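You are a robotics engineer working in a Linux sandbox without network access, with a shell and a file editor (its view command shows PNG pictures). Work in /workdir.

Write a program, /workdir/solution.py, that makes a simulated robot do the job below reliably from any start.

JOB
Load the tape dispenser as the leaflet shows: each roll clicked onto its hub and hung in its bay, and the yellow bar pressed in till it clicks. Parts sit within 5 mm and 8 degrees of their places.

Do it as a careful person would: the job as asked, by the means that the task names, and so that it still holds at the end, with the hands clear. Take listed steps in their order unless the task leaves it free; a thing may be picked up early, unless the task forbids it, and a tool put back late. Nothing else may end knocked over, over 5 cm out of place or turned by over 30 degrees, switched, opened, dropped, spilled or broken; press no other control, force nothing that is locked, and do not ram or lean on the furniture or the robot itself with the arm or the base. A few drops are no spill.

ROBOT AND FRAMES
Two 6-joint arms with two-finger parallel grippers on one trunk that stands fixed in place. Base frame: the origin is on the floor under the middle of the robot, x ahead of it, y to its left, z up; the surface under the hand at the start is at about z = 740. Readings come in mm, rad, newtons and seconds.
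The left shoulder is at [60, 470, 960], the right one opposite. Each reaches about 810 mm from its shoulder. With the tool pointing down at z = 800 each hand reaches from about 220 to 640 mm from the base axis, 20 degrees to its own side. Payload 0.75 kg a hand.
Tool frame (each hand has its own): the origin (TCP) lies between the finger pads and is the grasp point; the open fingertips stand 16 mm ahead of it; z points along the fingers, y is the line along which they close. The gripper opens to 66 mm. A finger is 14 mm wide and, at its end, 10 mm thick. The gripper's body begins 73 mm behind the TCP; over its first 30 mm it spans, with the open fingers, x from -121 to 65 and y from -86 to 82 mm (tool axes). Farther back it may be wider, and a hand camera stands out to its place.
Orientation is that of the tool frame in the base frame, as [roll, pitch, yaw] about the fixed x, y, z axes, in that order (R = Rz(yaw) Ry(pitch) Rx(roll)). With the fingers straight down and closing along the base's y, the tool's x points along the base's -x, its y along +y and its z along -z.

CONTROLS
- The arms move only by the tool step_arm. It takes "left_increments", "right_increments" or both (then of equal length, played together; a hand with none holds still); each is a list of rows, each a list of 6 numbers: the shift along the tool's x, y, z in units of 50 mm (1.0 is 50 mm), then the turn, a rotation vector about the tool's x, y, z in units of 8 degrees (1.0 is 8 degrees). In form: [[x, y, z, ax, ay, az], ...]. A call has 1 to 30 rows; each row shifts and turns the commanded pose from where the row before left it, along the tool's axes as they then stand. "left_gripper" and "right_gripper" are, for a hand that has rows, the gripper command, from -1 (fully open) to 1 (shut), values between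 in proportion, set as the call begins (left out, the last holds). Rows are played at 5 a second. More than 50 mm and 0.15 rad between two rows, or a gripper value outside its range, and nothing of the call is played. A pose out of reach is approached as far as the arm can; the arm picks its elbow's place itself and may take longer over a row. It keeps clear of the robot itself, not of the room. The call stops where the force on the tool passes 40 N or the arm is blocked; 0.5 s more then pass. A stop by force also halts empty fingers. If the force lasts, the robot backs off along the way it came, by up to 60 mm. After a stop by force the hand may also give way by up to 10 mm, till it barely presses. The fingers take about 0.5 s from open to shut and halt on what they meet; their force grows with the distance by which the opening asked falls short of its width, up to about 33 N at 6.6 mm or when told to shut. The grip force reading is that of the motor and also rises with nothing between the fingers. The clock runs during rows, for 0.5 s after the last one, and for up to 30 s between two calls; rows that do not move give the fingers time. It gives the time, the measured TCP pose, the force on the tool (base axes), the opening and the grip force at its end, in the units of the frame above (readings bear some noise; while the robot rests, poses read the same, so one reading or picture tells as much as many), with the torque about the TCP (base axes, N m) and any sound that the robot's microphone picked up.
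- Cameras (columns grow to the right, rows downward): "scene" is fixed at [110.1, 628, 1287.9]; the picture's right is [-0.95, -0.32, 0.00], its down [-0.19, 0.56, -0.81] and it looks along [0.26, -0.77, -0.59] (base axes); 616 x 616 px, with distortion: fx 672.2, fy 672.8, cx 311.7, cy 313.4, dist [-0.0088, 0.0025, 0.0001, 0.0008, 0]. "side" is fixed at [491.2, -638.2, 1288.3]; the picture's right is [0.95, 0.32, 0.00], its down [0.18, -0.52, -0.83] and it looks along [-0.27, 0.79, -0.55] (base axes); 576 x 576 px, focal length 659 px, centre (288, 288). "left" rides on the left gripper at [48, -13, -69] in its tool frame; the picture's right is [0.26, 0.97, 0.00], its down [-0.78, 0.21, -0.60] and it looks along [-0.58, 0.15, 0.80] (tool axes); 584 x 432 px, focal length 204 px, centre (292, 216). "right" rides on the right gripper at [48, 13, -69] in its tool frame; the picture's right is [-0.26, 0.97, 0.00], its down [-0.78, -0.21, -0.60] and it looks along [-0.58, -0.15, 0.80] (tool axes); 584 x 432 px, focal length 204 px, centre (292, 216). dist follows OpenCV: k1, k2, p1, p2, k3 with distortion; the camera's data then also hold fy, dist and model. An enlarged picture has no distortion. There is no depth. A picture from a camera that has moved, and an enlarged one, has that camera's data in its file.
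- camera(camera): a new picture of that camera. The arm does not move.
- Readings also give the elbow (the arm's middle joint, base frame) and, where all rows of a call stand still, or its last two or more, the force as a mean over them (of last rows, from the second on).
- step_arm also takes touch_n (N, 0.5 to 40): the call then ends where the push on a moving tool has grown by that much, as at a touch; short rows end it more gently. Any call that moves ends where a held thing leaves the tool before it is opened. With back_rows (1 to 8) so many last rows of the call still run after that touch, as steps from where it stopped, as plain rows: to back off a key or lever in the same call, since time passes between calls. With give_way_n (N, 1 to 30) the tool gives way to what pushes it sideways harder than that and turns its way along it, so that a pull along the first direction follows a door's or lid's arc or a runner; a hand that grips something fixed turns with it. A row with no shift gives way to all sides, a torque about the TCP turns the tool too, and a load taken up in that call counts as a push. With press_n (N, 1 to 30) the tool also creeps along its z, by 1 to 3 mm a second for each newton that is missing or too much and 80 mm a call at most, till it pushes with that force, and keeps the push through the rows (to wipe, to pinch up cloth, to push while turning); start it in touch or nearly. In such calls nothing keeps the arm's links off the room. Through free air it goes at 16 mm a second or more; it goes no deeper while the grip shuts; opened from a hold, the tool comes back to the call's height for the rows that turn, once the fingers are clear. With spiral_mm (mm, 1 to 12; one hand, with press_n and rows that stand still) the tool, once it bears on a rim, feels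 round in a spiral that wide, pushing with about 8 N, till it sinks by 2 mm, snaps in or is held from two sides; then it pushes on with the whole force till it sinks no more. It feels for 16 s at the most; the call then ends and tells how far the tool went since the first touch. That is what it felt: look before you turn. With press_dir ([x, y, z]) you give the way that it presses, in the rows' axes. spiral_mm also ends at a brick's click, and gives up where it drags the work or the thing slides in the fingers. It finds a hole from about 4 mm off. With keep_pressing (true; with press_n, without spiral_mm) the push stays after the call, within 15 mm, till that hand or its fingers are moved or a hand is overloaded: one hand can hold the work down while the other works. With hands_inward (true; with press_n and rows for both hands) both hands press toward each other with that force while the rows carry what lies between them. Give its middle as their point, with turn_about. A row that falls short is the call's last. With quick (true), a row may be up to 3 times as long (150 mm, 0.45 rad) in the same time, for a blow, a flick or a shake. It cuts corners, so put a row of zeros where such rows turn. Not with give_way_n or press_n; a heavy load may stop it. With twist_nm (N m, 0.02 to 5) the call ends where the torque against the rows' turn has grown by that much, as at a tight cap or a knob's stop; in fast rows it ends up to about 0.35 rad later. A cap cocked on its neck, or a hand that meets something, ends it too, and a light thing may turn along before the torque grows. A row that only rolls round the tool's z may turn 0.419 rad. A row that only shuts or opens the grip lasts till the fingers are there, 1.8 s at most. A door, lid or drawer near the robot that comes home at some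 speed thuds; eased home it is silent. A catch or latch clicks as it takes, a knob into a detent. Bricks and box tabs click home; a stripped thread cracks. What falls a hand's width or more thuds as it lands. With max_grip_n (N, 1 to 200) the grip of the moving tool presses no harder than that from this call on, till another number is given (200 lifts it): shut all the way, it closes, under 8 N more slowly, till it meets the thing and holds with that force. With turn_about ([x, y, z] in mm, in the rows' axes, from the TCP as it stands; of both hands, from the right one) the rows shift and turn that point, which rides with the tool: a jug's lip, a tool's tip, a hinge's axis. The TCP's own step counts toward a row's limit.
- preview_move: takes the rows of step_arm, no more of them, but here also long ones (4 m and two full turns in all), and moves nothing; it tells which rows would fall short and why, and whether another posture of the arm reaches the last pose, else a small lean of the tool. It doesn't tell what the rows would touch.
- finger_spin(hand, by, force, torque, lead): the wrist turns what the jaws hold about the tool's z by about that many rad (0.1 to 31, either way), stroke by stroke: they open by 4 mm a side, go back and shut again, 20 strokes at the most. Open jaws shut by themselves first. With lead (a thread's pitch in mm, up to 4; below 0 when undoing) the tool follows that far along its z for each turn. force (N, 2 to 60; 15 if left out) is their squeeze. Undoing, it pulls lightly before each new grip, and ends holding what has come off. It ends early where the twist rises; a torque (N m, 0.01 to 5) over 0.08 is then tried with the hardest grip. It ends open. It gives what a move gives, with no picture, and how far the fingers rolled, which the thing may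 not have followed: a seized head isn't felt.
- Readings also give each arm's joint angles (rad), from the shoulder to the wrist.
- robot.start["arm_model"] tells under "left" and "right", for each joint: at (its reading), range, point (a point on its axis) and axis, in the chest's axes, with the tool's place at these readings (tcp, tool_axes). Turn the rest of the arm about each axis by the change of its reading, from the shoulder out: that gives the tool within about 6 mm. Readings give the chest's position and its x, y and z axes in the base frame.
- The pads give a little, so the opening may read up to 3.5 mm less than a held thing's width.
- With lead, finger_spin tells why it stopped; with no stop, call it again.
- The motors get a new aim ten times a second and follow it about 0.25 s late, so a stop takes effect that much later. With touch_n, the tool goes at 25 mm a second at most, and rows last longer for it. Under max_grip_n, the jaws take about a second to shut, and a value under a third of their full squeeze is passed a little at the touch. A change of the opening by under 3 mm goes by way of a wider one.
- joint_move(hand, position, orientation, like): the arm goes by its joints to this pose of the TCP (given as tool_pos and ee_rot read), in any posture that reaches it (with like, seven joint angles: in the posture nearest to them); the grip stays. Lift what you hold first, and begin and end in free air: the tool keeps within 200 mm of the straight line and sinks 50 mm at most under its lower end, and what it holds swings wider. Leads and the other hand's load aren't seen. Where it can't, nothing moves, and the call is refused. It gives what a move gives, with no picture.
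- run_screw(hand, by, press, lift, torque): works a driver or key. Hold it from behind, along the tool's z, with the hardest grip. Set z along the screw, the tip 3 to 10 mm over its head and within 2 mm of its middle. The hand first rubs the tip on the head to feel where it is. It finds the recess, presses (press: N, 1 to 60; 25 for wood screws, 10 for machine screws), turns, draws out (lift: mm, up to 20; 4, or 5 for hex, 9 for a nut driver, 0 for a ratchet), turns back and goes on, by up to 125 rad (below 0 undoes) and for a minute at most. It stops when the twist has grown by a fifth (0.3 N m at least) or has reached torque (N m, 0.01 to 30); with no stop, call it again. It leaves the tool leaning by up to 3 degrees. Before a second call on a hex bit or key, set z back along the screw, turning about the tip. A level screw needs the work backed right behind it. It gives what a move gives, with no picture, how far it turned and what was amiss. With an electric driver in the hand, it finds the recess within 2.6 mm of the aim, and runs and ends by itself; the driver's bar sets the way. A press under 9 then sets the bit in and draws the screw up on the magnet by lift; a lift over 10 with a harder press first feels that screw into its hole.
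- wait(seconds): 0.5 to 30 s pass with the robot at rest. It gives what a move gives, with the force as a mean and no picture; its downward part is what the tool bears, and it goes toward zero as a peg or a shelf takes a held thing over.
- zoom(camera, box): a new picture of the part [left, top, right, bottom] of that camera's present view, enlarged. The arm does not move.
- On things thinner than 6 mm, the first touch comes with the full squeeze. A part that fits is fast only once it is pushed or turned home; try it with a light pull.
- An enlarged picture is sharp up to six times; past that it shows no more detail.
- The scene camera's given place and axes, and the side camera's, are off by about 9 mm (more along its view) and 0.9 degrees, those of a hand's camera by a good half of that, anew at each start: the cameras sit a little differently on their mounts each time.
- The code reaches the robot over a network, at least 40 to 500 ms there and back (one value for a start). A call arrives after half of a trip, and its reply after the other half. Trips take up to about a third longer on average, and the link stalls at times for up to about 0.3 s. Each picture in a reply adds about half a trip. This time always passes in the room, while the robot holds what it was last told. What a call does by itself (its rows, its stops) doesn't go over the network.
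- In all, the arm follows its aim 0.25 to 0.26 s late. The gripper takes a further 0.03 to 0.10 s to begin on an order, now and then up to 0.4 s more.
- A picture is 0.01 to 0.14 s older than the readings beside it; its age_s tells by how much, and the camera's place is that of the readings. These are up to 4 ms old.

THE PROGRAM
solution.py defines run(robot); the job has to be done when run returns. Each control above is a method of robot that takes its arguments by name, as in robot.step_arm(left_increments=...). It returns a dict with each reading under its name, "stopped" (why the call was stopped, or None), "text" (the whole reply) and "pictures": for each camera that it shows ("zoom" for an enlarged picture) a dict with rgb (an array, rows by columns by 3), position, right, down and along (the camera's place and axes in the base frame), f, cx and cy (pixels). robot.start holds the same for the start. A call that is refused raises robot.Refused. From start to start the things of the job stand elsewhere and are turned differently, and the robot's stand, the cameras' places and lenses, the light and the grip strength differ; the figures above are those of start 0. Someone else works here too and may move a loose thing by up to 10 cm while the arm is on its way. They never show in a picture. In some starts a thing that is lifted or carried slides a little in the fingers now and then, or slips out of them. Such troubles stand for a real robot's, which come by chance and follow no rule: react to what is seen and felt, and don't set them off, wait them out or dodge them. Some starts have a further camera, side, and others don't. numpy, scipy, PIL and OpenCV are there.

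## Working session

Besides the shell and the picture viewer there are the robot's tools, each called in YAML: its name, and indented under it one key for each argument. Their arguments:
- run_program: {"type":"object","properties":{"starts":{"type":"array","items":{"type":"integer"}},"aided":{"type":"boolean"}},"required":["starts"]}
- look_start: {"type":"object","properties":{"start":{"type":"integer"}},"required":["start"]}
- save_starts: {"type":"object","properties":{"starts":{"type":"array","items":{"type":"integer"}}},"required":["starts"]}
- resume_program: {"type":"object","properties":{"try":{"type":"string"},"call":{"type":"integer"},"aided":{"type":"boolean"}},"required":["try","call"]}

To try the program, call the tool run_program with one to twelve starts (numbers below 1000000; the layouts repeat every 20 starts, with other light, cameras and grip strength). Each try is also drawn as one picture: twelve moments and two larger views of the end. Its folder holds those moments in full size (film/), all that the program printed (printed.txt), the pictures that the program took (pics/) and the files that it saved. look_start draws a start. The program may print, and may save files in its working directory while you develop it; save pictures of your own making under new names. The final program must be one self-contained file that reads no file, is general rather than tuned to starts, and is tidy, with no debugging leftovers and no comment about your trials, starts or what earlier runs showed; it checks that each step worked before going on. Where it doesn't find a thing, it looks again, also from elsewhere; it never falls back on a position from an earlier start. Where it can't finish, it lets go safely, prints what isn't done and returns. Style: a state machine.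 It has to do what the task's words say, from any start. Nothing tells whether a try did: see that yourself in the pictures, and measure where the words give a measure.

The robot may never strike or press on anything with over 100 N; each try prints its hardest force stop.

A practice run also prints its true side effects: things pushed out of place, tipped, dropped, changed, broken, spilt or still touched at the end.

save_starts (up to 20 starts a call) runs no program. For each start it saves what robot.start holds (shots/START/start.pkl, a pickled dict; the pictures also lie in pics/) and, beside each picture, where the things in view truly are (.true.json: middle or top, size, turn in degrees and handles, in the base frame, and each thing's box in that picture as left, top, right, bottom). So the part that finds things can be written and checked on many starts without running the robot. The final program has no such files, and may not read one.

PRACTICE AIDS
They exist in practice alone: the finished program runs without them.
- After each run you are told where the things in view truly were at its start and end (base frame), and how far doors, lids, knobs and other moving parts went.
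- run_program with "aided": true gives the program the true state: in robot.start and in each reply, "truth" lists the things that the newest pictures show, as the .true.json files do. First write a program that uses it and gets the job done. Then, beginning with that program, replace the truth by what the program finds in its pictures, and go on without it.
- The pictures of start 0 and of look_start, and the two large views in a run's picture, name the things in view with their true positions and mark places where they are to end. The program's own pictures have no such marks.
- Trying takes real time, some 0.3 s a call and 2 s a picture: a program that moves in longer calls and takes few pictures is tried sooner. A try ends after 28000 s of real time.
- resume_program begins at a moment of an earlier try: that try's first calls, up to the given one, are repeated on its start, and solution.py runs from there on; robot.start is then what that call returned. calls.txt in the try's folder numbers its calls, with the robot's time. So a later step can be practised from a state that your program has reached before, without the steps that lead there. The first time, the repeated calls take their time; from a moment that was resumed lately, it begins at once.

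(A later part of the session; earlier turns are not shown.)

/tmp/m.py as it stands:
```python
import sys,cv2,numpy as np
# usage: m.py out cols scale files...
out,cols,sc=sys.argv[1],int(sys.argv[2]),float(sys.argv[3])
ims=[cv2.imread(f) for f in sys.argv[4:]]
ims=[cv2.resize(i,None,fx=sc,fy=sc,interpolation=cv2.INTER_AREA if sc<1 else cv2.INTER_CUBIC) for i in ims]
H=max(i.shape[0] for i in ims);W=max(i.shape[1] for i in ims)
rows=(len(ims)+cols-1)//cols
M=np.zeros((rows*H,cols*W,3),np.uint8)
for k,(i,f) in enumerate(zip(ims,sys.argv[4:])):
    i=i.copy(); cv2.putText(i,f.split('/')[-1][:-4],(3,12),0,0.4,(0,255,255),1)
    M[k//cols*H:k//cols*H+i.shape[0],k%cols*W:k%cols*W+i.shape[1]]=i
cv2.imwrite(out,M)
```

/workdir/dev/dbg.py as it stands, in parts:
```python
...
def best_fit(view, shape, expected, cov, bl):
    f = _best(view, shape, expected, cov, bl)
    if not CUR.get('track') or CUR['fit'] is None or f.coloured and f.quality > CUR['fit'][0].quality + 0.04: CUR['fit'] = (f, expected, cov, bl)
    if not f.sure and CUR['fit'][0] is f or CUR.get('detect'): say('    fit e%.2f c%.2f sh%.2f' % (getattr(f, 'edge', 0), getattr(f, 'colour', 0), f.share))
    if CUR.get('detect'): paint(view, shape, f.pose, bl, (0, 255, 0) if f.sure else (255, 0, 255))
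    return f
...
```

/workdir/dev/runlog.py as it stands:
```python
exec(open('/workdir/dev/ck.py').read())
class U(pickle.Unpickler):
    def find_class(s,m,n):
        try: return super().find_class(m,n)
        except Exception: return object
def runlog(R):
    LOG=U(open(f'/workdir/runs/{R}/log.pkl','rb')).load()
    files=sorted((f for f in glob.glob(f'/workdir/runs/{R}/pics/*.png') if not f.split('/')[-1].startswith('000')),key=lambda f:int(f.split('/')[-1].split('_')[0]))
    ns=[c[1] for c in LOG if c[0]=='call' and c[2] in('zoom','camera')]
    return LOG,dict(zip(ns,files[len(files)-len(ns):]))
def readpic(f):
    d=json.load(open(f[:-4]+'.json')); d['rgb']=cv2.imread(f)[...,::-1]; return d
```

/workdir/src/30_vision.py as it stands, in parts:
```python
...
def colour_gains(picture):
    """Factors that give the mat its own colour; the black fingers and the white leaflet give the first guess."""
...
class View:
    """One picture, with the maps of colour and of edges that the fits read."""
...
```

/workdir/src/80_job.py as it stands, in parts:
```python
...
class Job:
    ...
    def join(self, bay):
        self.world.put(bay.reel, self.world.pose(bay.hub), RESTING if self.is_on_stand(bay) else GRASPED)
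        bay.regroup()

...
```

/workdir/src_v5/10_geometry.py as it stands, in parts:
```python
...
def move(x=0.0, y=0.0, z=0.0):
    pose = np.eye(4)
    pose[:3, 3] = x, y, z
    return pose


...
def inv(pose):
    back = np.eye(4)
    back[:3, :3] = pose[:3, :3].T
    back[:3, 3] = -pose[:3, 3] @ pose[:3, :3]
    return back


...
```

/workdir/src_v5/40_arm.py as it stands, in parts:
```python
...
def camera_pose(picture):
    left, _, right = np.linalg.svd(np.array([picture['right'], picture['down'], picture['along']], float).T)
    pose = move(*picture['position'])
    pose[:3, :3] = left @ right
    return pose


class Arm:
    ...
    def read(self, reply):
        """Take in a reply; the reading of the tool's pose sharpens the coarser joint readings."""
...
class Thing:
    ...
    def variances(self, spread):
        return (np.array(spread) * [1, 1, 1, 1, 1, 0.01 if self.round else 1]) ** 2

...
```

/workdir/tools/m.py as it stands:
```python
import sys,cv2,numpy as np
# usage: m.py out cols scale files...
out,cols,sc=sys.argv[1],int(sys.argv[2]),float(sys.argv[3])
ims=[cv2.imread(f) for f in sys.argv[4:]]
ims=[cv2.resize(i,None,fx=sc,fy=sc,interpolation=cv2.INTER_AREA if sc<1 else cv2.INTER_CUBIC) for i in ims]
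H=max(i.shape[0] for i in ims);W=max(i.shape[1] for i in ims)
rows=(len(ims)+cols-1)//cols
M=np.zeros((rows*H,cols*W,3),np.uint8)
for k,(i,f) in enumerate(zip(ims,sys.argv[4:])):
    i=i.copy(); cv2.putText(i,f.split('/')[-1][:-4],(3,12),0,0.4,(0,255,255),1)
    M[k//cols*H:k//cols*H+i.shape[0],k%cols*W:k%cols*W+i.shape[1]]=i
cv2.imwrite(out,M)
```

View /tmp/a.png

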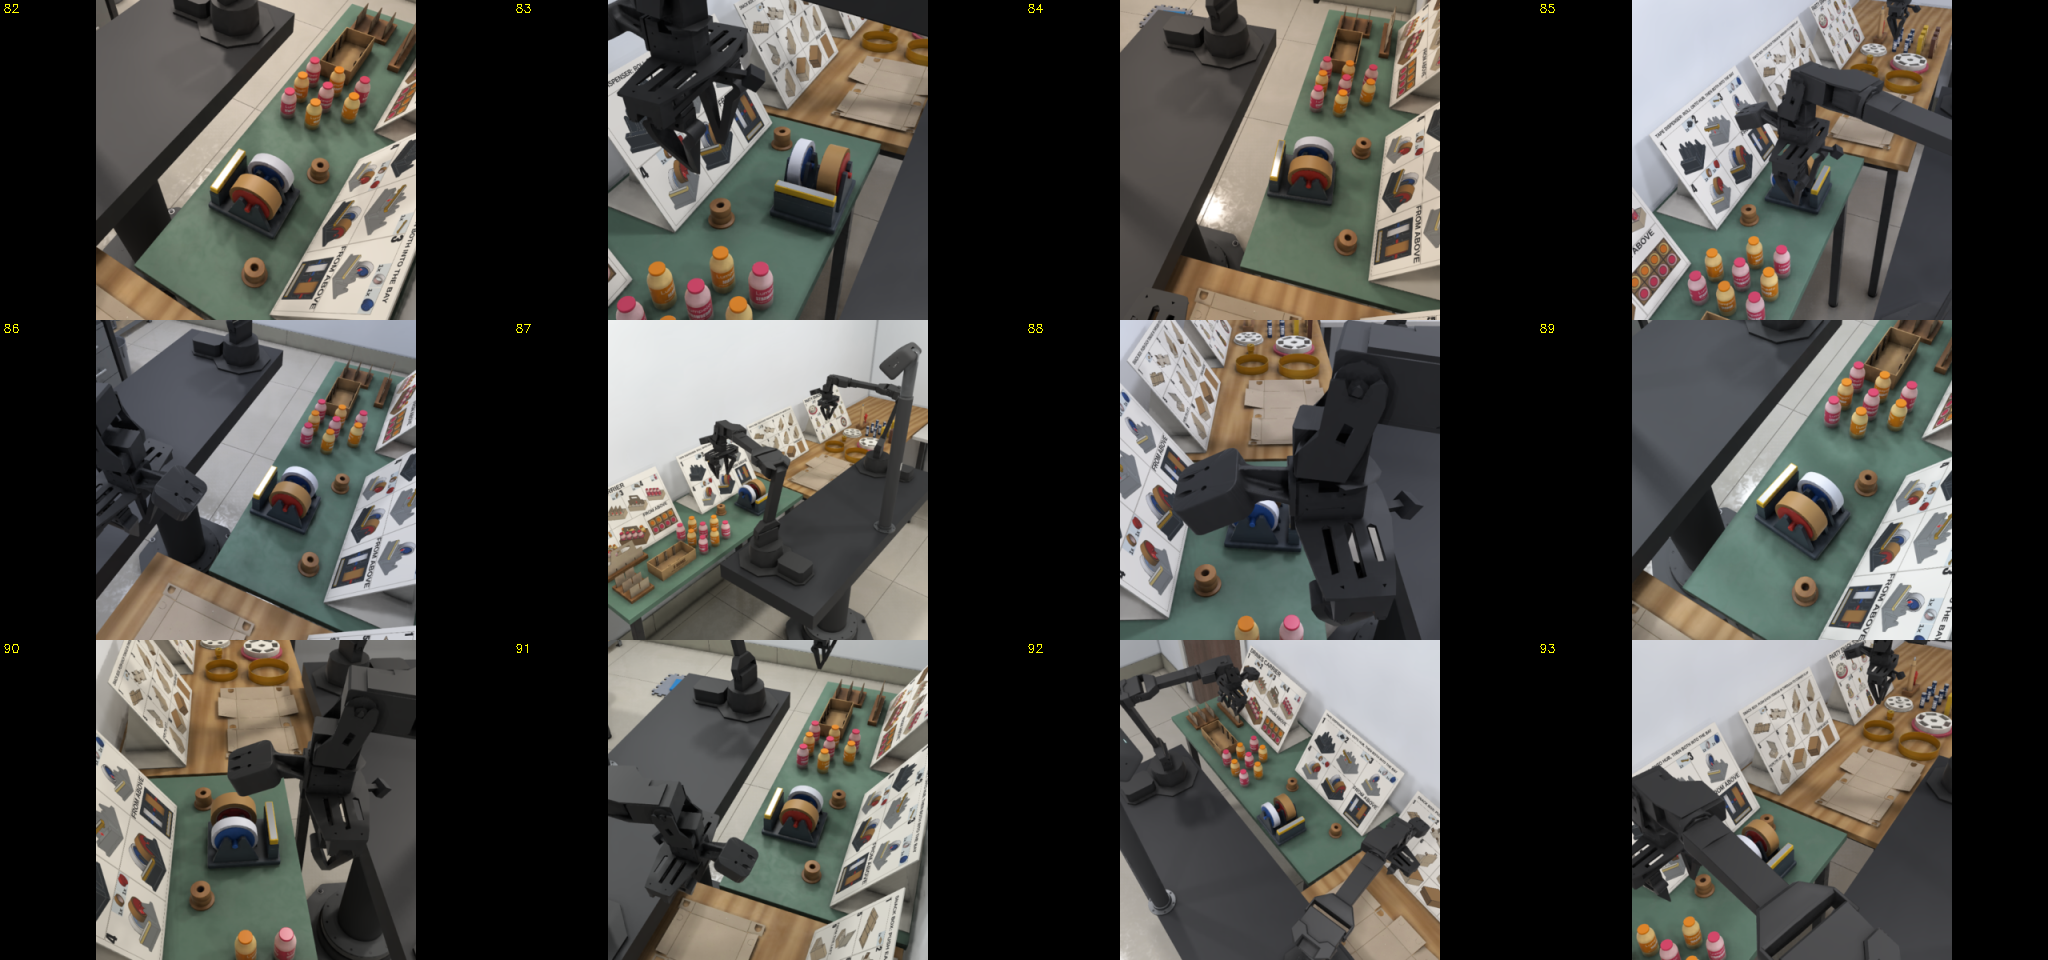

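```bash
cd /workdir; python - <<'EOF'
for s in (82,86):
    L=[l.split() for l in open(f'runs/042_start{s}/calls.txt')]
    out=[];prev=None
    for l in L:
        k={'joint_move':'J','wait':'','step_arm':'s','zoom':'z','camera':'C'}[l[3]]
        out.append((f' {l[0]}@{float(l[1]):.0f}:' if k=='J' and prev!='J' else '')+k+(' '.join(l[4:]))); prev=k
    print(s,''.join(out))
EOF
ls runs/042_start82/pics/*.png | sed 's/.*\///' | tr '\n' ' '
```

```text
82  1@6:J 3@9:JCzzzzz 11@36:J 13@40:JCzzzzzzs 23@83:Jzsszsssssssz 37@113:JJzsszszsssssssssssszs 60@173:Jzssszsssssssz 75@202:JJzsszsssssszssssszs 96@245:Jzssszssssssssszs 114@282:Jzssszsssssssz 129@322:Jzs 133@332:Jzssszsssssssz 148@360:J 150@364:JJJz 155@373:Jzsszsssssssssssssssssssssssssssssssszs 195@442:Jzssszssssssss 210@470:J 212@473:JCzzzzz 220@491:J 222@494:JCzzs 228@509:Jzssszsssssssz 243@536:JJzsszsssssssszssssszs 266@583:Jzssszssssssssszs 284@621:Jzssszsssssssz 299@667:Jzs 303@677:Jzssszsssssssz 318@704:J 320@711:Jz 323@716:Jzszsssssssssssssssssssssssssz 354@769:J 356@773:JCzzzz 363@787:J
86  1@7:J 3@10:JCzzzzz 11@33:J 13@36:JCzzzzz 21@80:Js 24@85:Jzssszssssssssssssssssssssszs 54@147:JJzssszsssssssssssssssz 78@185:JJzsszszsssssssssssssz 101@236:Js 104@240:Jzssszsssssssz 119@265:JJzsszsssssszssssszs 140@302:Jzssszsssssssssszs 159@332:Jzssszsssssssz 174@368:Jzs 178@377:Jzssszssssssssz 194@401:J 196@403:Jss 199@416:Jzsszssssssssssssssssssssssssszs 232@470:Jzssszsssssssz 247@496:JJzsszsssssssszssssszs 270@536:Jzssszssssssszs 286@566:Jzssszsssssssz 301@608:Jzs 305@617:Jzssszsssssssz 320@641:J 322@644:JJz 326@651:Jzszssssssssssssssssssssssssssssssssz 364@705:J 366@708:JCzzzz 373@718:J
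000_left.png 000_right.png 000_scene.png 000_side.png 006_right.png 007_zoom.png 009_zoom.png 010_zoom.png 012_zoom.png 013_zoom.png 020_left.png 021_zoom.png 022_zoom.png 024_zoom.png 025_zoom.png 027_zoom.png 028_zoom.png 033_zoom.png 037_zoom.png 047_zoom.png 053_zoom.png 057_zoom.png 060_zoom.png 076_zoom.png 081_zoom.png 086_zoom.png 095_zoom.png 100_zoom.png 103_zoom.png 111_zoom.png 118_zoom.png 123_zoom.png 127_zoom.png 138_zoom.png 143_zoom.png 148_zoom.png 157_zoom.png 161_zoom.png 165_zoom.png 170_zoom.png 178_zoom.png 186_zoom.png 189_zoom.png 192_zoom.png 228_zoom.png 232_zoom.png 237_zoom.png 251_left.png 252_zoom.png 253_zoom.png 254_zoom.png 255_zoom.png 256_zoom.png 261_right.png 262_zoom.png 263_zoom.png 268_zoom.png 272_zoom.png 281_zoom.png 285_zoom.png 288_zoom.png 298_zoom.png 304_zoom.png 308_zoom.png 313_zoom.png 323_zoom.png 328_zoom.png 332_zoom.png 340_zoom.png 344_zoom.png 348_zoom.png 352_zoom.png 360_zoom.png 366_zoom.png 369_zoom.png 371_zoom.png 398_zoom.png 403_right.png 404_zoom.png 405_zoom.png 406_zoom.png 408_zoom.png 
```

```bash
cd /workdir/runs/042_start82/pics; python /workdir/tools/m.py /tmp/a.png 3 0.8 232_zoom.png 237_zoom.png 251_left.png 261_right.png 268_zoom.png 272_zoom.png; sed -n 195,210p ../calls.txt | tr '\n' ';'
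```

```text
195 442.5 s joint_move;196 444.0 s wait;197 444.5 s zoom;198 448.0 s step_arm;199 449.9 s step_arm;200 451.6 s step_arm;201 452.2 s zoom;202 455.7 s step_arm;203 457.4 s step_arm;204 459.2 s step_arm;205 460.9 s step_arm;206 462.6 s step_arm;207 464.2 s step_arm;208 465.9 s step_arm;209 467.6 s step_arm;210 469.8 s joint_move;
```

View /tmp/a.png

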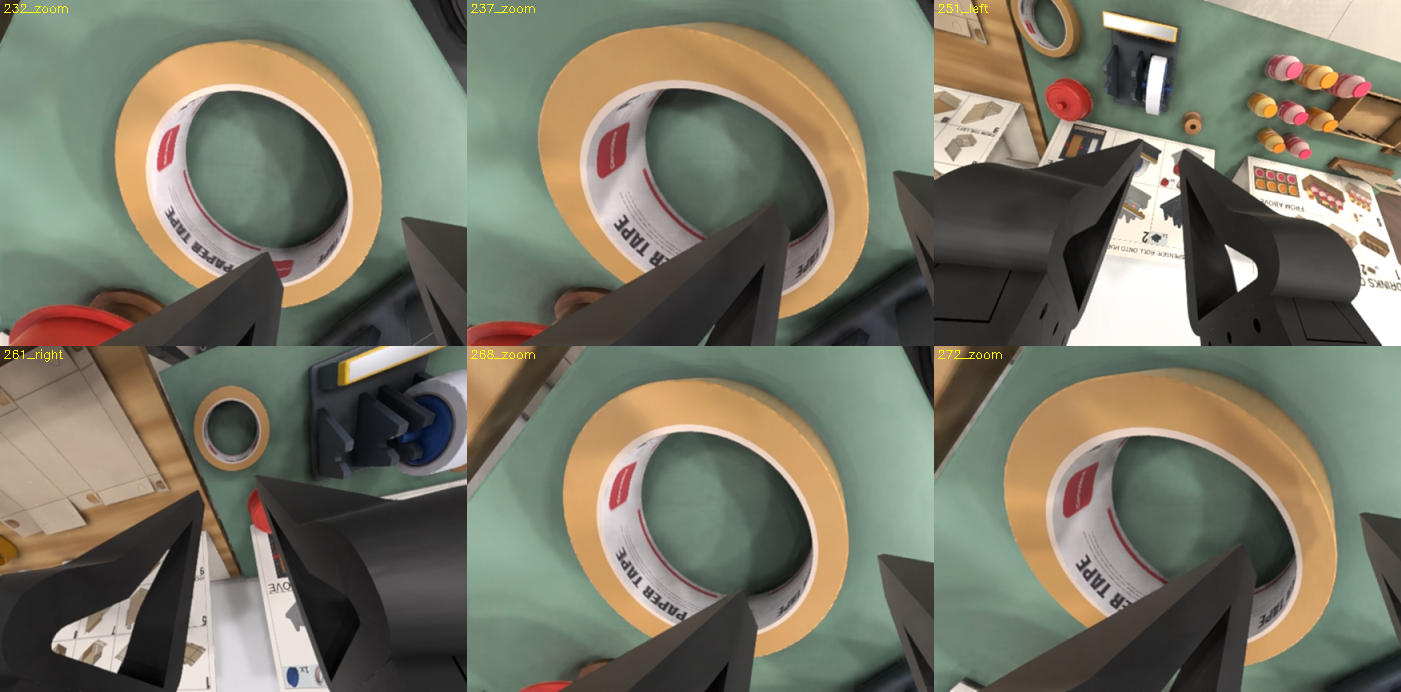

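```bash
cd /workdir; cat > /tmp/p.py <<'EOF'
exec(open('/workdir/dev/stress.py').read().split("if __name__")[0])
np.set_printoptions(precision=1,suppress=True)
P='/workdir/runs/042_start82/pics/'
t=TH['kraft roll']
for f,w,at in (('012_zoom','006_right',(336,-87)),('232_zoom','261_right',(336,-87)),('237_zoom','261_right',(336,-87)),('268_zoom','261_right',(336,-110)),('272_zoom','261_right',(336,-110))):
    p=readpic(P+f+'.png'); v=View(p,colour_gains(readpic(P+w+'.png'))); C=camera_pose(p)
    fits=[best_fit(v,t.shape,inv(C)@move(at[0]+dx,at[1]+dy,740),np.diag(t.variances((12,12,10,.05,.05,.05))),[]) for dx,dy in((0,0),(0,-20),(15,0),(-15,0))]
    g=max(fits,key=lambda f:f.quality); print(f,(C@g.pose)[:3,3],'q%.2f'%g.quality)
EOF
python /tmp/p.py
```

```text
012_zoom [343.6 -74.5 743.5] q0.94
232_zoom [335.8 -80.4 744.8] q0.86
237_zoom [334.5 -81.5 744.8] q0.81
268_zoom [ 342.  -110.7  744.9] q0.84
272_zoom [ 340.5 -111.5  745. ] q0.81
```

```bash
cd /workdir
cmp solution.py final_v6.py && echo same
```

```text
same
```

run_program:
  starts: [94,95,96,97,98,99,100,101,102,103,104,105]

```text
start 94: the program ran to its end; ended at 558 s after 327 calls; force stops 0; side effects: none; picture: runs/043_start94/film.png
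truly, at the start (base frame, mm): tape dispenser middle [425.0, 6.0, 785.0], turned -86.0 degrees; narrow hub middle [515.0, 150.0, 793.0], turned -90.0 degrees; wide hub middle [515.0, -130.0, 799.0], turned -90.0 degrees; double-sided tape roll middle [385.0, 162.0, 752.0], turned -156.0 degrees; kraft tape roll middle [390.0, -220.0, 758.0], turned -90.0 degrees; tape rest bar middle [551.0, -5.0, 753.0], turned -90.0 degrees; strawberry drink middle [362.0, 279.0, 782.0], turned -20.0 degrees; mango drink middle [432.0, 279.0, 782.0], turned -20.0 degrees; kraft snack box lid lip middle [345.0, -322.0, 744.0], turned to 12.0 degrees (shut 90.0, open 0.0); kraft snack box right lid corner flap middle [436.0, -322.0, 743.0], turned to -0.0 degrees (shut 90.0, open 0.0); kraft snack box left lid corner flap middle [254.0, -322.0, 743.0], turned to -0.0 degrees (shut 90.0, open 0.0); kraft snack box right lid tongue middle [437.0, -358.0, 744.0], turned to -0.0 degrees (shut 36.0, open 0.0); kraft snack box left lid tongue middle [253.0, -358.0, 744.0], turned to -0.0 degrees (shut 36.0, open 0.0); kraft snack box lid middle [345.0, -395.0, 740.0], turned to -0.0 degrees (shut 90.0, open 0.0); leaflet middle [678.0, 51.0, 873.0], turned -89.0 degrees; mango drink middle [362.0, 347.0, 782.0], turned -90.0 degrees
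truly, at the end (base frame, mm): tape dispenser middle [425.0, 6.0, 785.0], turned -86.0 degrees; narrow hub middle [441.0, 44.0, 812.0], turned -176.0 degrees; wide hub middle [446.0, -25.0, 812.0], turned 5.0 degrees; double-sided tape roll middle [441.0, 43.0, 812.0], turned -176.0 degrees; kraft tape roll middle [446.0, -23.0, 812.0], turned 5.0 degrees; tape rest bar middle [361.0, 1.0, 807.0], turned -86.0 degrees; strawberry drink middle [362.0, 415.0, 782.0], turned -90.0 degrees; mango drink middle [362.0, 347.0, 782.0], turned -90.0 degrees; mango drink middle [432.0, 415.0, 782.0], turned -55.0 degrees; strawberry drink middle [432.0, 347.0, 782.0], turned -55.0 degrees; strawberry drink middle [362.0, 279.0, 782.0], turned -20.0 degrees; kraft snack box lid middle [345.0, -395.0, 740.0], turned to -0.0 degrees (shut 90.0, open 0.0); mango drink middle [432.0, 279.0, 782.0], turned -20.0 degrees; kraft snack box lid lip middle [345.0, -322.0, 744.0], turned to 12.0 degrees (shut 90.0, open 0.0); kraft snack box left lid skirt middle [256.0, -395.0, 743.0], turned to 12.0 degrees (shut 90.0, open 0.0); strawberry drink middle [502.0, 415.0, 782.0], turned 15.0 degrees
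truly, parts that move: kraft snack box lid lip turns from 90 (shut) to 0 (open) degrees: 12 at the start, 12 to 12 on the way, 12 at the end; kraft snack box right lid corner flap turns from 90 (shut) to 0 (open) degrees: -0 at the start, -0 to -0 on the way, -0 at the end; kraft snack box left lid corner flap turns from 90 (shut) to 0 (open) degrees: -0 at the start, -0 to -0 on the way, -0 at the end; kraft snack box right lid tongue turns from 36 (shut) to 0 (open) degrees: -0 at the start, -0 to -0 on the way, -0 at the end; kraft snack box left lid tongue turns from 36 (shut) to 0 (open) degrees: -0 at the start, -0 to -0 on the way, -0 at the end; kraft snack box lid turns from 90 (shut) to 0 (open) degrees: -0 at the start, -0 to -0 on the way, -0 at the end; kraft snack box left lid skirt turns from 90 (shut) to 0 (open) degrees: 12 at the start, 12 to 12 on the way, 12 at the end; kraft snack box right lid skirt turns from 90 (shut) to 0 (open) degrees: 12 at the start, 12 to 12 on the way, 12 at the end
The dispenser is loaded.

start 95: the program ran to its end; ended at 589 s after 346 calls; force stops 0; side effects: none; picture: runs/043_start95/film.png
truly, at the start (base frame, mm): tape dispenser middle [494.0, 172.0, 785.0], turned -93.0 degrees; narrow hub middle [565.0, 300.0, 793.0], turned -90.0 degrees; wide hub middle [565.0, 20.0, 799.0], turned -90.0 degrees; double-sided tape roll middle [423.0, 333.0, 752.0], turned -89.0 degrees; kraft tape roll middle [440.0, -15.0, 758.0], turned -164.0 degrees; tape rest bar middle [602.0, 160.0, 753.0], turned -90.0 degrees; kraft snack box left lid corner flap middle [304.0, -172.0, 743.0], turned to -0.0 degrees (shut 90.0, open 0.0); kraft snack box lid lip middle [395.0, -172.0, 744.0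], turned to 12.0 degrees (shut 90.0, open 0.0); kraft snack box left lid tongue middle [303.0, -208.0, 744.0], turned to -0.0 degrees (shut 36.0, open 0.0); kraft snack box right lid corner flap middle [486.0, -172.0, 743.0], turned to -0.0 degrees (shut 90.0, open 0.0); kraft snack box left lid skirt middle [306.0, -245.0, 743.0], turned to 12.0 degrees (shut 90.0, open 0.0); kraft snack box lid middle [395.0, -245.0, 740.0], turned to -0.0 degrees (shut 90.0, open 0.0); kraft snack box right lid tongue middle [487.0, -208.0, 744.0], turned to -0.0 degrees (shut 36.0, open 0.0); kraft snack box right lid skirt middle [485.0, -245.0, 743.0], turned to 12.0 degrees (shut 90.0, open 0.0); strawberry drink middle [412.0, 429.0, 782.0], turned -20.0 degrees; kraft snack box back wall middle [395.0, -336.0, 740.0], turned to -0.0 degrees (shut 90.0, open 0.0)
truly, at the end (base frame, mm): tape dispenser middle [494.0, 172.0, 785.0], turned -93.0 degrees; narrow hub middle [514.0, 208.0, 812.0], turned 177.0 degrees; wide hub middle [511.0, 139.0, 812.0], turned -3.0 degrees; double-sided tape roll middle [514.0, 207.0, 812.0], turned 177.0 degrees; kraft tape roll middle [511.0, 140.0, 812.0], turned 177.0 degrees; tape rest bar middle [430.0, 175.0, 807.0], turned -92.0 degrees; strawberry drink middle [412.0, 429.0, 782.0], turned -20.0 degrees; mango drink middle [412.0, 497.0, 782.0], turned -90.0 degrees; kraft snack box left back tongue middle [280.0, -386.0, 750.0], turned to -0.0 degrees (shut 65.0, open 0.0); kraft snack box left wall middle [297.0, -425.0, 747.0], turned to 12.0 degrees (shut 90.0, open 0.0); mango drink middle [482.0, 429.0, 782.0], turned -20.0 degrees; kraft snack box left front tongue middle [280.0, -464.0, 750.0], turned to -0.0 degrees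 (shut 65.0, open 0.0); kraft snack box left back corner flap middle [311.0, -340.0, 740.0], turned to 0.0 degrees (shut 90.0, open 0.0); kraft snack box middle [395.0, -425.0, 740.0], turned 0.0 degrees; kraft snack box back wall middle [395.0, -336.0, 740.0], turned to -0.0 degrees (shut 90.0, open 0.0); strawberry drink middle [482.0, 497.0, 782.0], turned -55.0 degrees
truly, parts that move: kraft snack box left lid corner flap turns from 90 (shut) to 0 (open) degrees: -0 at the start, -0 to -0 on the way, -0 at the end; kraft snack box lid lip turns from 90 (shut) to 0 (open) degrees: 12 at the start, 12 to 12 on the way, 12 at the end; kraft snack box left lid tongue turns from 36 (shut) to 0 (open) degrees: -0 at the start, -0 to -0 on the way, -0 at the end; kraft snack box right lid corner flap turns from 90 (shut) to 0 (open) degrees: -0 at the start, -0 to -0 on the way, -0 at the end; kraft snack box left lid skirt turns from 90 (shut) to 0 (open) degrees: 12 at the start, 12 to 12 on the way, 12 at the end; kraft snack box lid turns from 90 (shut) to 0 (open) degrees: -0 at the start, -0 to -0 on the way, -0 at the end; kraft snack box right lid tongue turns from 36 (shut) to 0 (open) degrees: -0 at the start, -0 to -0 on the way, -0 at the end; kraft snack box right lid skirt turns from 90 (shut) to 0 (open) degrees: 12 at the start, 12 to 12 on the way, 12 at the end
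The dispenser is loaded.

start 96: the program ran to its end; ended at 567 s after 334 calls; force stops 0; side effects: none; picture: runs/043_start96/film.png
truly, at the start (base frame, mm): tape dispenser middle [354.0, 62.0, 785.0], turned -89.0 degrees; narrow hub middle [465.0, 200.0, 793.0], turned -90.0 degrees; wide hub middle [465.0, -80.0, 799.0], turned -90.0 degrees; double-sided tape roll middle [343.0, 220.0, 752.0], turned -6.0 degrees; kraft tape roll middle [327.0, -95.0, 758.0], turned -32.0 degrees; tape rest bar middle [485.0, 74.0, 753.0], turned -97.0 degrees; kraft snack box lid lip middle [295.0, -272.0, 744.0], turned to 12.0 degrees (shut 90.0, open 0.0); kraft snack box right lid corner flap middle [386.0, -272.0, 743.0], turned to -0.0 degrees (shut 90.0, open 0.0); kraft snack box left lid corner flap middle [204.0, -272.0, 743.0], turned to -0.0 degrees (shut 90.0, open 0.0); kraft snack box right lid tongue middle [387.0, -308.0, 744.0], turned to -0.0 degrees (shut 36.0, open 0.0); strawberry drink middle [312.0, 329.0, 782.0], turned -20.0 degrees; kraft snack box left lid tongue middle [203.0, -308.0, 744.0], turned to -0.0 degrees (shut 36.0, open 0.0); kraft snack box lid middle [295.0, -345.0, 740.0], turned to -0.0 degrees (shut 90.0, open 0.0); kraft snack box right lid skirt middle [385.0, -345.0, 743.0], turned to 12.0 degrees (shut 90.0, open 0.0); mango drink middle [382.0, 329.0, 782.0], turned -20.0 degrees; kraft snack box left lid skirt middle [206.0, -345.0, 743.0], turned to 12.0 degrees (shut 90.0, open 0.0)
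truly, at the end (base frame, mm): tape dispenser middle [354.0, 62.0, 785.0], turned -89.0 degrees; narrow hub middle [372.0, 98.0, 812.0], turned -179.0 degrees; wide hub middle [372.0, 31.0, 812.0], turned 1.0 degrees; double-sided tape roll middle [372.0, 96.0, 812.0], turned -179.0 degrees; kraft tape roll middle [372.0, 32.0, 812.0], turned -179.0 degrees; tape rest bar middle [290.0, 61.0, 807.0], turned 91.0 degrees; mango drink middle [312.0, 397.0, 782.0], turned -90.0 degrees; strawberry drink middle [382.0, 397.0, 782.0], turned -55.0 degrees; strawberry drink middle [312.0, 465.0, 782.0], turned -90.0 degrees; mango drink middle [382.0, 465.0, 782.0], turned -55.0 degrees; strawberry drink middle [312.0, 329.0, 782.0], turned -20.0 degrees; mango drink middle [382.0, 329.0, 782.0], turned -20.0 degrees; mango drink middle [452.0, 397.0, 782.0], turned 15.0 degrees; strawberry drink middle [452.0, 465.0, 782.0], turned 15.0 degrees; kraft snack box right lid skirt middle [385.0, -345.0, 743.0], turned to 12.0 degrees (shut 90.0, open 0.0); kraft snack box right back corner flap middle [380.0, -440.0, 740.0], turned to 0.0 degrees (shut 90.0, open 0.0)
truly, parts that move: kraft snack box lid lip turns from 90 (shut) to 0 (open) degrees: 12 at the start, 12 to 12 on the way, 12 at the end; kraft snack box right lid corner flap turns from 90 (shut) to 0 (open) degrees: -0 at the start, -0 to -0 on the way, -0 at the end; kraft snack box left lid corner flap turns from 90 (shut) to 0 (open) degrees: -0 at the start, -0 to -0 on the way, -0 at the end; kraft snack box right lid tongue turns from 36 (shut) to 0 (open) degrees: -0 at the start, -0 to -0 on the way, -0 at the end; kraft snack box left lid tongue turns from 36 (shut) to 0 (open) degrees: -0 at the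 start, -0 to -0 on the way, -0 at the end; kraft snack box lid turns from 90 (shut) to 0 (open) degrees: -0 at the start, -0 to -0 on the way, -0 at the end; kraft snack box right lid skirt turns from 90 (shut) to 0 (open) degrees: 12 at the start, 12 to 12 on the way, 12 at the end; kraft snack box left lid skirt turns from 90 (shut) to 0 (open) degrees: 12 at the start, 12 to 12 on the way, 12 at the end
The dispenser is loaded.

start 97: the program ran to its end; ended at 792 s after 411 calls; force stops 0; side effects: none; picture: runs/043_start97/film.png
truly, at the start (base frame, mm): tape dispenser middle [424.0, 110.0, 785.0], turned -90.0 degrees; narrow hub middle [515.0, 250.0, 793.0], turned -90.0 degrees; wide hub middle [515.0, -30.0, 799.0], turned -90.0 degrees; double-sided tape roll middle [382.0, 269.0, 752.0], turned 37.0 degrees; kraft tape roll middle [382.0, -51.0, 758.0], turned -144.0 degrees; tape rest bar middle [544.0, 120.0, 753.0], turned -83.0 degrees; strawberry drink middle [362.0, 379.0, 782.0], turned -20.0 degrees; mango drink middle [432.0, 379.0, 782.0], turned -20.0 degrees; mango drink middle [362.0, 447.0, 782.0], turned -90.0 degrees; kraft snack box left lid corner flap middle [254.0, -222.0, 743.0], turned to -0.0 degrees (shut 90.0, open 0.0); strawberry drink middle [432.0, 447.0, 782.0], turned -55.0 degrees; kraft snack box lid lip middle [345.0, -222.0, 744.0], turned to 12.0 degrees (shut 90.0, open 0.0); kraft snack box left lid tongue middle [253.0, -258.0, 744.0], turned to -0.0 degrees (shut 36.0, open 0.0); mango drink middle [502.0, 447.0, 782.0], turned 15.0 degrees; leaflet middle [683.0, 134.0, 873.0], turned -90.0 degrees; kraft snack box left lid skirt middle [256.0, -296.0, 743.0], turned to 12.0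 degrees (shut 90.0, open 0.0)
truly, at the end (base frame, mm): tape dispenser middle [399.0, 142.0, 785.0], turned -90.0 degrees; narrow hub middle [418.0, 178.0, 812.0], turned 180.0 degrees; wide hub middle [417.0, 111.0, 812.0], turned -1.0 degrees; double-sided tape roll middle [418.0, 177.0, 812.0], turned 0.0 degrees; kraft tape roll middle [417.0, 113.0, 812.0], turned -1.0 degrees; tape rest bar middle [335.0, 142.0, 807.0], turned -90.0 degrees; strawberry drink middle [362.0, 379.0, 782.0], turned -20.0 degrees; mango drink middle [362.0, 447.0, 782.0], turned -90.0 degrees; mango drink middle [432.0, 379.0, 782.0], turned -20.0 degrees; strawberry drink middle [432.0, 447.0, 782.0], turned -55.0 degrees; strawberry drink middle [362.0, 515.0, 782.0], turned -90.0 degrees; mango drink middle [432.0, 515.0, 782.0], turned -55.0 degrees; kraft snack box back wall middle [345.0, -386.0, 740.0], turned to -0.0 degrees (shut 90.0, open 0.0); kraft snack box middle [345.0, -475.0, 740.0], turned 0.0 degrees; kraft snack box left back corner flap middle [261.0, -390.0, 740.0], turned to 0.0 degrees (shut 90.0, open 0.0); kraft snack box left back tongue middle [229.0, -436.0, 750.0], turned to -0.0 degrees (shut 65.0, open 0.0)
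truly, parts that move: kraft snack box left lid corner flap turns from 90 (shut) to 0 (open) degrees: -0 at the start, -0 to -0 on the way, -0 at the end; kraft snack box lid lip turns from 90 (shut) to 0 (open) degrees: 12 at the start, 12 to 12 on the way, 12 at the end; kraft snack box left lid tongue turns from 36 (shut) to 0 (open) degrees: -0 at the start, -0 to -0 on the way, -0 at the end; kraft snack box left lid skirt turns from 90 (shut) to 0 (open) degrees: 12 at the start, 12 to 12 on the way, 12 at the end; kraft snack box right lid corner flap turns from 90 (shut) to 0 (open) degrees: -0 at the start, -0 to -0 on the way, -0 at the end; kraft snack box back wall turns from 90 (shut) to 0 (open) degrees: -0 at the start, -0 to -0 on the way, -0 at the end; kraft snack box left back corner flap turns from 90 (shut) to 0 (open) degrees: 0 at the start, 0 to 0 on the way, 0 at the end; kraft snack box left back tongue turns from 65 (shut) to 0 (open) degrees: -0 at the start, -0 to -0 on the way, -0 at the end
Setback: the dispenser has been moved.
Setback: the kraft reel slipped from the right hand.
The dispenser is loaded.

start 98: the program ran to its end; ended at 591 s after 342 calls; force stops 0; side effects: none; picture: runs/043_start98/film.png
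truly, at the start (base frame, mm): tape dispenser middle [404.0, 62.0, 785.0], turned 86.0 degrees; narrow hub middle [515.0, 200.0, 793.0], turned -90.0 degrees; wide hub middle [515.0, -80.0, 799.0], turned -90.0 degrees; double-sided tape roll middle [405.0, 215.0, 752.0], turned -92.0 degrees; kraft tape roll middle [371.0, -94.0, 758.0], turned 104.0 degrees; tape rest bar middle [541.0, 84.0, 753.0], turned -89.0 degrees; strawberry drink middle [362.0, 329.0, 782.0], turned -20.0 degrees; mango drink middle [432.0, 329.0, 782.0], turned -20.0 degrees; mango drink middle [362.0, 397.0, 782.0], turned -90.0 degrees; strawberry drink middle [432.0, 397.0, 782.0], turned -55.0 degrees; leaflet middle [671.0, 60.0, 873.0], turned -90.0 degrees; mango drink middle [502.0, 397.0, 782.0], turned 15.0 degrees; kraft snack box lid lip middle [345.0, -272.0, 744.0], turned to 12.0 degrees (shut 90.0, open 0.0); kraft snack box left lid corner flap middle [254.0, -272.0, 743.0], turned to -0.0 degrees (shut 90.0, open 0.0); kraft snack box left lid tongue middle [253.0, -308.0, 744.0], turned to -0.0 degrees (shut 36.0, open 0.0); kraft snack box right lid corner flap middle [436.0, -272.0, 743.0], turned to -0.0 degrees (shut 90.0, open 0.0)
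truly, at the end (base frame, mm): tape dispenser middle [404.0, 62.0, 785.0], turned 86.0 degrees; narrow hub middle [383.0, 25.0, 812.0], turned -4.0 degrees; wide hub middle [388.0, 94.0, 812.0], turned 176.0 degrees; double-sided tape roll middle [383.0, 26.0, 812.0], turned -4.0 degrees; kraft tape roll middle [388.0, 92.0, 812.0], turned -4.0 degrees; tape rest bar middle [468.0, 57.0, 807.0], turned -94.0 degrees; mango drink middle [362.0, 397.0, 782.0], turned -90.0 degrees; strawberry drink middle [362.0, 329.0, 782.0], turned -20.0 degrees; strawberry drink middle [362.0, 465.0, 782.0], turned -90.0 degrees; strawberry drink middle [432.0, 397.0, 782.0], turned -55.0 degrees; mango drink middle [432.0, 329.0, 782.0], turned -20.0 degrees; mango drink middle [432.0, 465.0, 782.0], turned -55.0 degrees; kraft snack box back wall middle [345.0, -436.0, 740.0], turned to -0.0 degrees (shut 90.0, open 0.0); kraft snack box lid middle [345.0, -345.0, 740.0], turned to -0.0 degrees (shut 90.0, open 0.0); mango drink middle [502.0, 397.0, 782.0], turned 15.0 degrees; kraft snack box left lid skirt middle [256.0, -346.0, 743.0], turned to 12.0 degrees (shut 90.0, open 0.0)
truly, parts that move: kraft snack box lid lip turns from 90 (shut) to 0 (open) degrees: 12 at the start, 12 to 12 on the way, 12 at the end; kraft snack box left lid corner flap turns from 90 (shut) to 0 (open) degrees: -0 at the start, -0 to -0 on the way, -0 at the end; kraft snack box left lid tongue turns from 36 (shut) to 0 (open) degrees: -0 at the start, -0 to -0 on the way, -0 at the end; kraft snack box right lid corner flap turns from 90 (shut) to 0 (open) degrees: -0 at the start, -0 to -0 on the way, -0 at the end; kraft snack box back wall turns from 90 (shut) to 0 (open) degrees: -0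 at the start, -0 to -0 on the way, -0 at the end; kraft snack box lid turns from 90 (shut) to 0 (open) degrees: -0 at the start, -0 to -0 on the way, -0 at the end; kraft snack box left lid skirt turns from 90 (shut) to 0 (open) degrees: 12 at the start, 12 to 12 on the way, 12 at the end; kraft snack box left back corner flap turns from 90 (shut) to 0 (open) degrees: 0 at the start, 0 to 0 on the way, 0 at the end
The dispenser is loaded.

start 99: the program ran to its end; ended at 724 s after 387 calls; force stops 0; side effects: none; picture: runs/043_start99/film.png
truly, at the start (base frame, mm): tape dispenser middle [372.0, -34.0, 785.0], turned -84.0 degrees; narrow hub middle [465.0, 100.0, 793.0], turned -90.0 degrees; wide hub middle [465.0, -180.0, 799.0], turned -90.0 degrees; double-sided tape roll middle [328.0, 131.0, 752.0], turned -87.0 degrees; kraft tape roll middle [354.0, -195.0, 758.0], turned -91.0 degrees; tape rest bar middle [499.0, -49.0, 753.0], turned -89.0 degrees; mango drink middle [382.0, 229.0, 782.0], turned -20.0 degrees; strawberry drink middle [312.0, 229.0, 782.0], turned -20.0 degrees; kraft snack box right lid corner flap middle [386.0, -372.0, 743.0], turned to -0.0 degrees (shut 90.0, open 0.0); kraft snack box right lid tongue middle [387.0, -408.0, 744.0], turned to -0.0 degrees (shut 36.0, open 0.0); strawberry drink middle [382.0, 297.0, 782.0], turned -55.0 degrees; leaflet middle [632.0, -59.0, 873.0], turned -90.0 degrees; mango drink middle [312.0, 297.0, 782.0], turned -90.0 degrees; kraft snack box right lid skirt middle [384.0, -446.0, 743.0], turned to 12.0 degrees (shut 90.0, open 0.0); mango drink middle [452.0, 297.0, 782.0], turned 15.0 degrees; kraft snack box lid lip middle [295.0, -372.0, 744.0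], turned to 12.0 degrees (shut 90.0, open 0.0)
truly, at the end (base frame, mm): tape dispenser middle [372.0, -34.0, 785.0], turned -84.0 degrees; narrow hub middle [386.0, 4.0, 812.0], turned -174.0 degrees; wide hub middle [392.0, -61.0, 812.0], turned 6.0 degrees; double-sided tape roll middle [387.0, 3.0, 812.0], turned -174.0 degrees; kraft tape roll middle [392.0, -59.0, 812.0], turned 6.0 degrees; tape rest bar middle [308.0, -41.0, 807.0], turned 96.0 degrees; strawberry drink middle [312.0, 365.0, 782.0], turned -90.0 degrees; mango drink middle [382.0, 365.0, 782.0], turned -55.0 degrees; mango drink middle [312.0, 297.0, 782.0], turned -90.0 degrees; strawberry drink middle [382.0, 297.0, 782.0], turned -55.0 degrees; strawberry drink middle [452.0, 365.0, 782.0], turned 15.0 degrees; kraft snack box right lid tongue middle [387.0, -408.0, 744.0], turned to -0.0 degrees (shut 36.0, open 0.0); kraft snack box lid lip middle [295.0, -372.0, 744.0], turned to 12.0 degrees (shut 90.0, open 0.0); kraft snack box right lid corner flap middle [386.0, -372.0, 743.0], turned to -0.0 degrees (shut 90.0, open 0.0); kraft snack box right lid skirt middle [384.0, -446.0, 743.0], turned to 12.0 degrees (shut 90.0, open 0.0); kraft drinks carrier middle [355.0, 500.0, 765.0], turned -90.0 degrees
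truly, parts that move: kraft snack box right lid corner flap turns from 90 (shut) to 0 (open) degrees: -0 at the start, -0 to -0 on the way, -0 at the end; kraft snack box right lid tongue turns from 36 (shut) to 0 (open) degrees: -0 at the start, -0 to -0 on the way, -0 at the end; kraft snack box right lid skirt turns from 90 (shut) to 0 (open) degrees: 12 at the start, 12 to 12 on the way, 12 at the end; kraft snack box lid lip turns from 90 (shut) to 0 (open) degrees: 12 at the start, 12 to 12 on the way, 12 at the end; kraft snack box lid turns from 90 (shut) to 0 (open) degrees: -0 at the start, -0 to -0 on the way, -0 at the end; kraft snack box left lid corner flap turns from 90 (shut) to 0 (open) degrees: -0 at the start, -0 to -0 on the way, -0 at the end; kraft snack box left lid skirt turns from 90 (shut) to 0 (open) degrees: 12 at the start, 12 to 12 on the way, 12 at the end; kraft snack box back wall turns from 90 (shut) to 0 (open) degrees: -0 at the start, -0 to -0 on the way, -0 at the end
Setback: the kraft roll slipped from the right hand.
The dispenser is loaded.

start 100: the program ran to its end; ended at 600 s after 352 calls; force stops 0; side effects: none; picture: runs/043_start100/film.png
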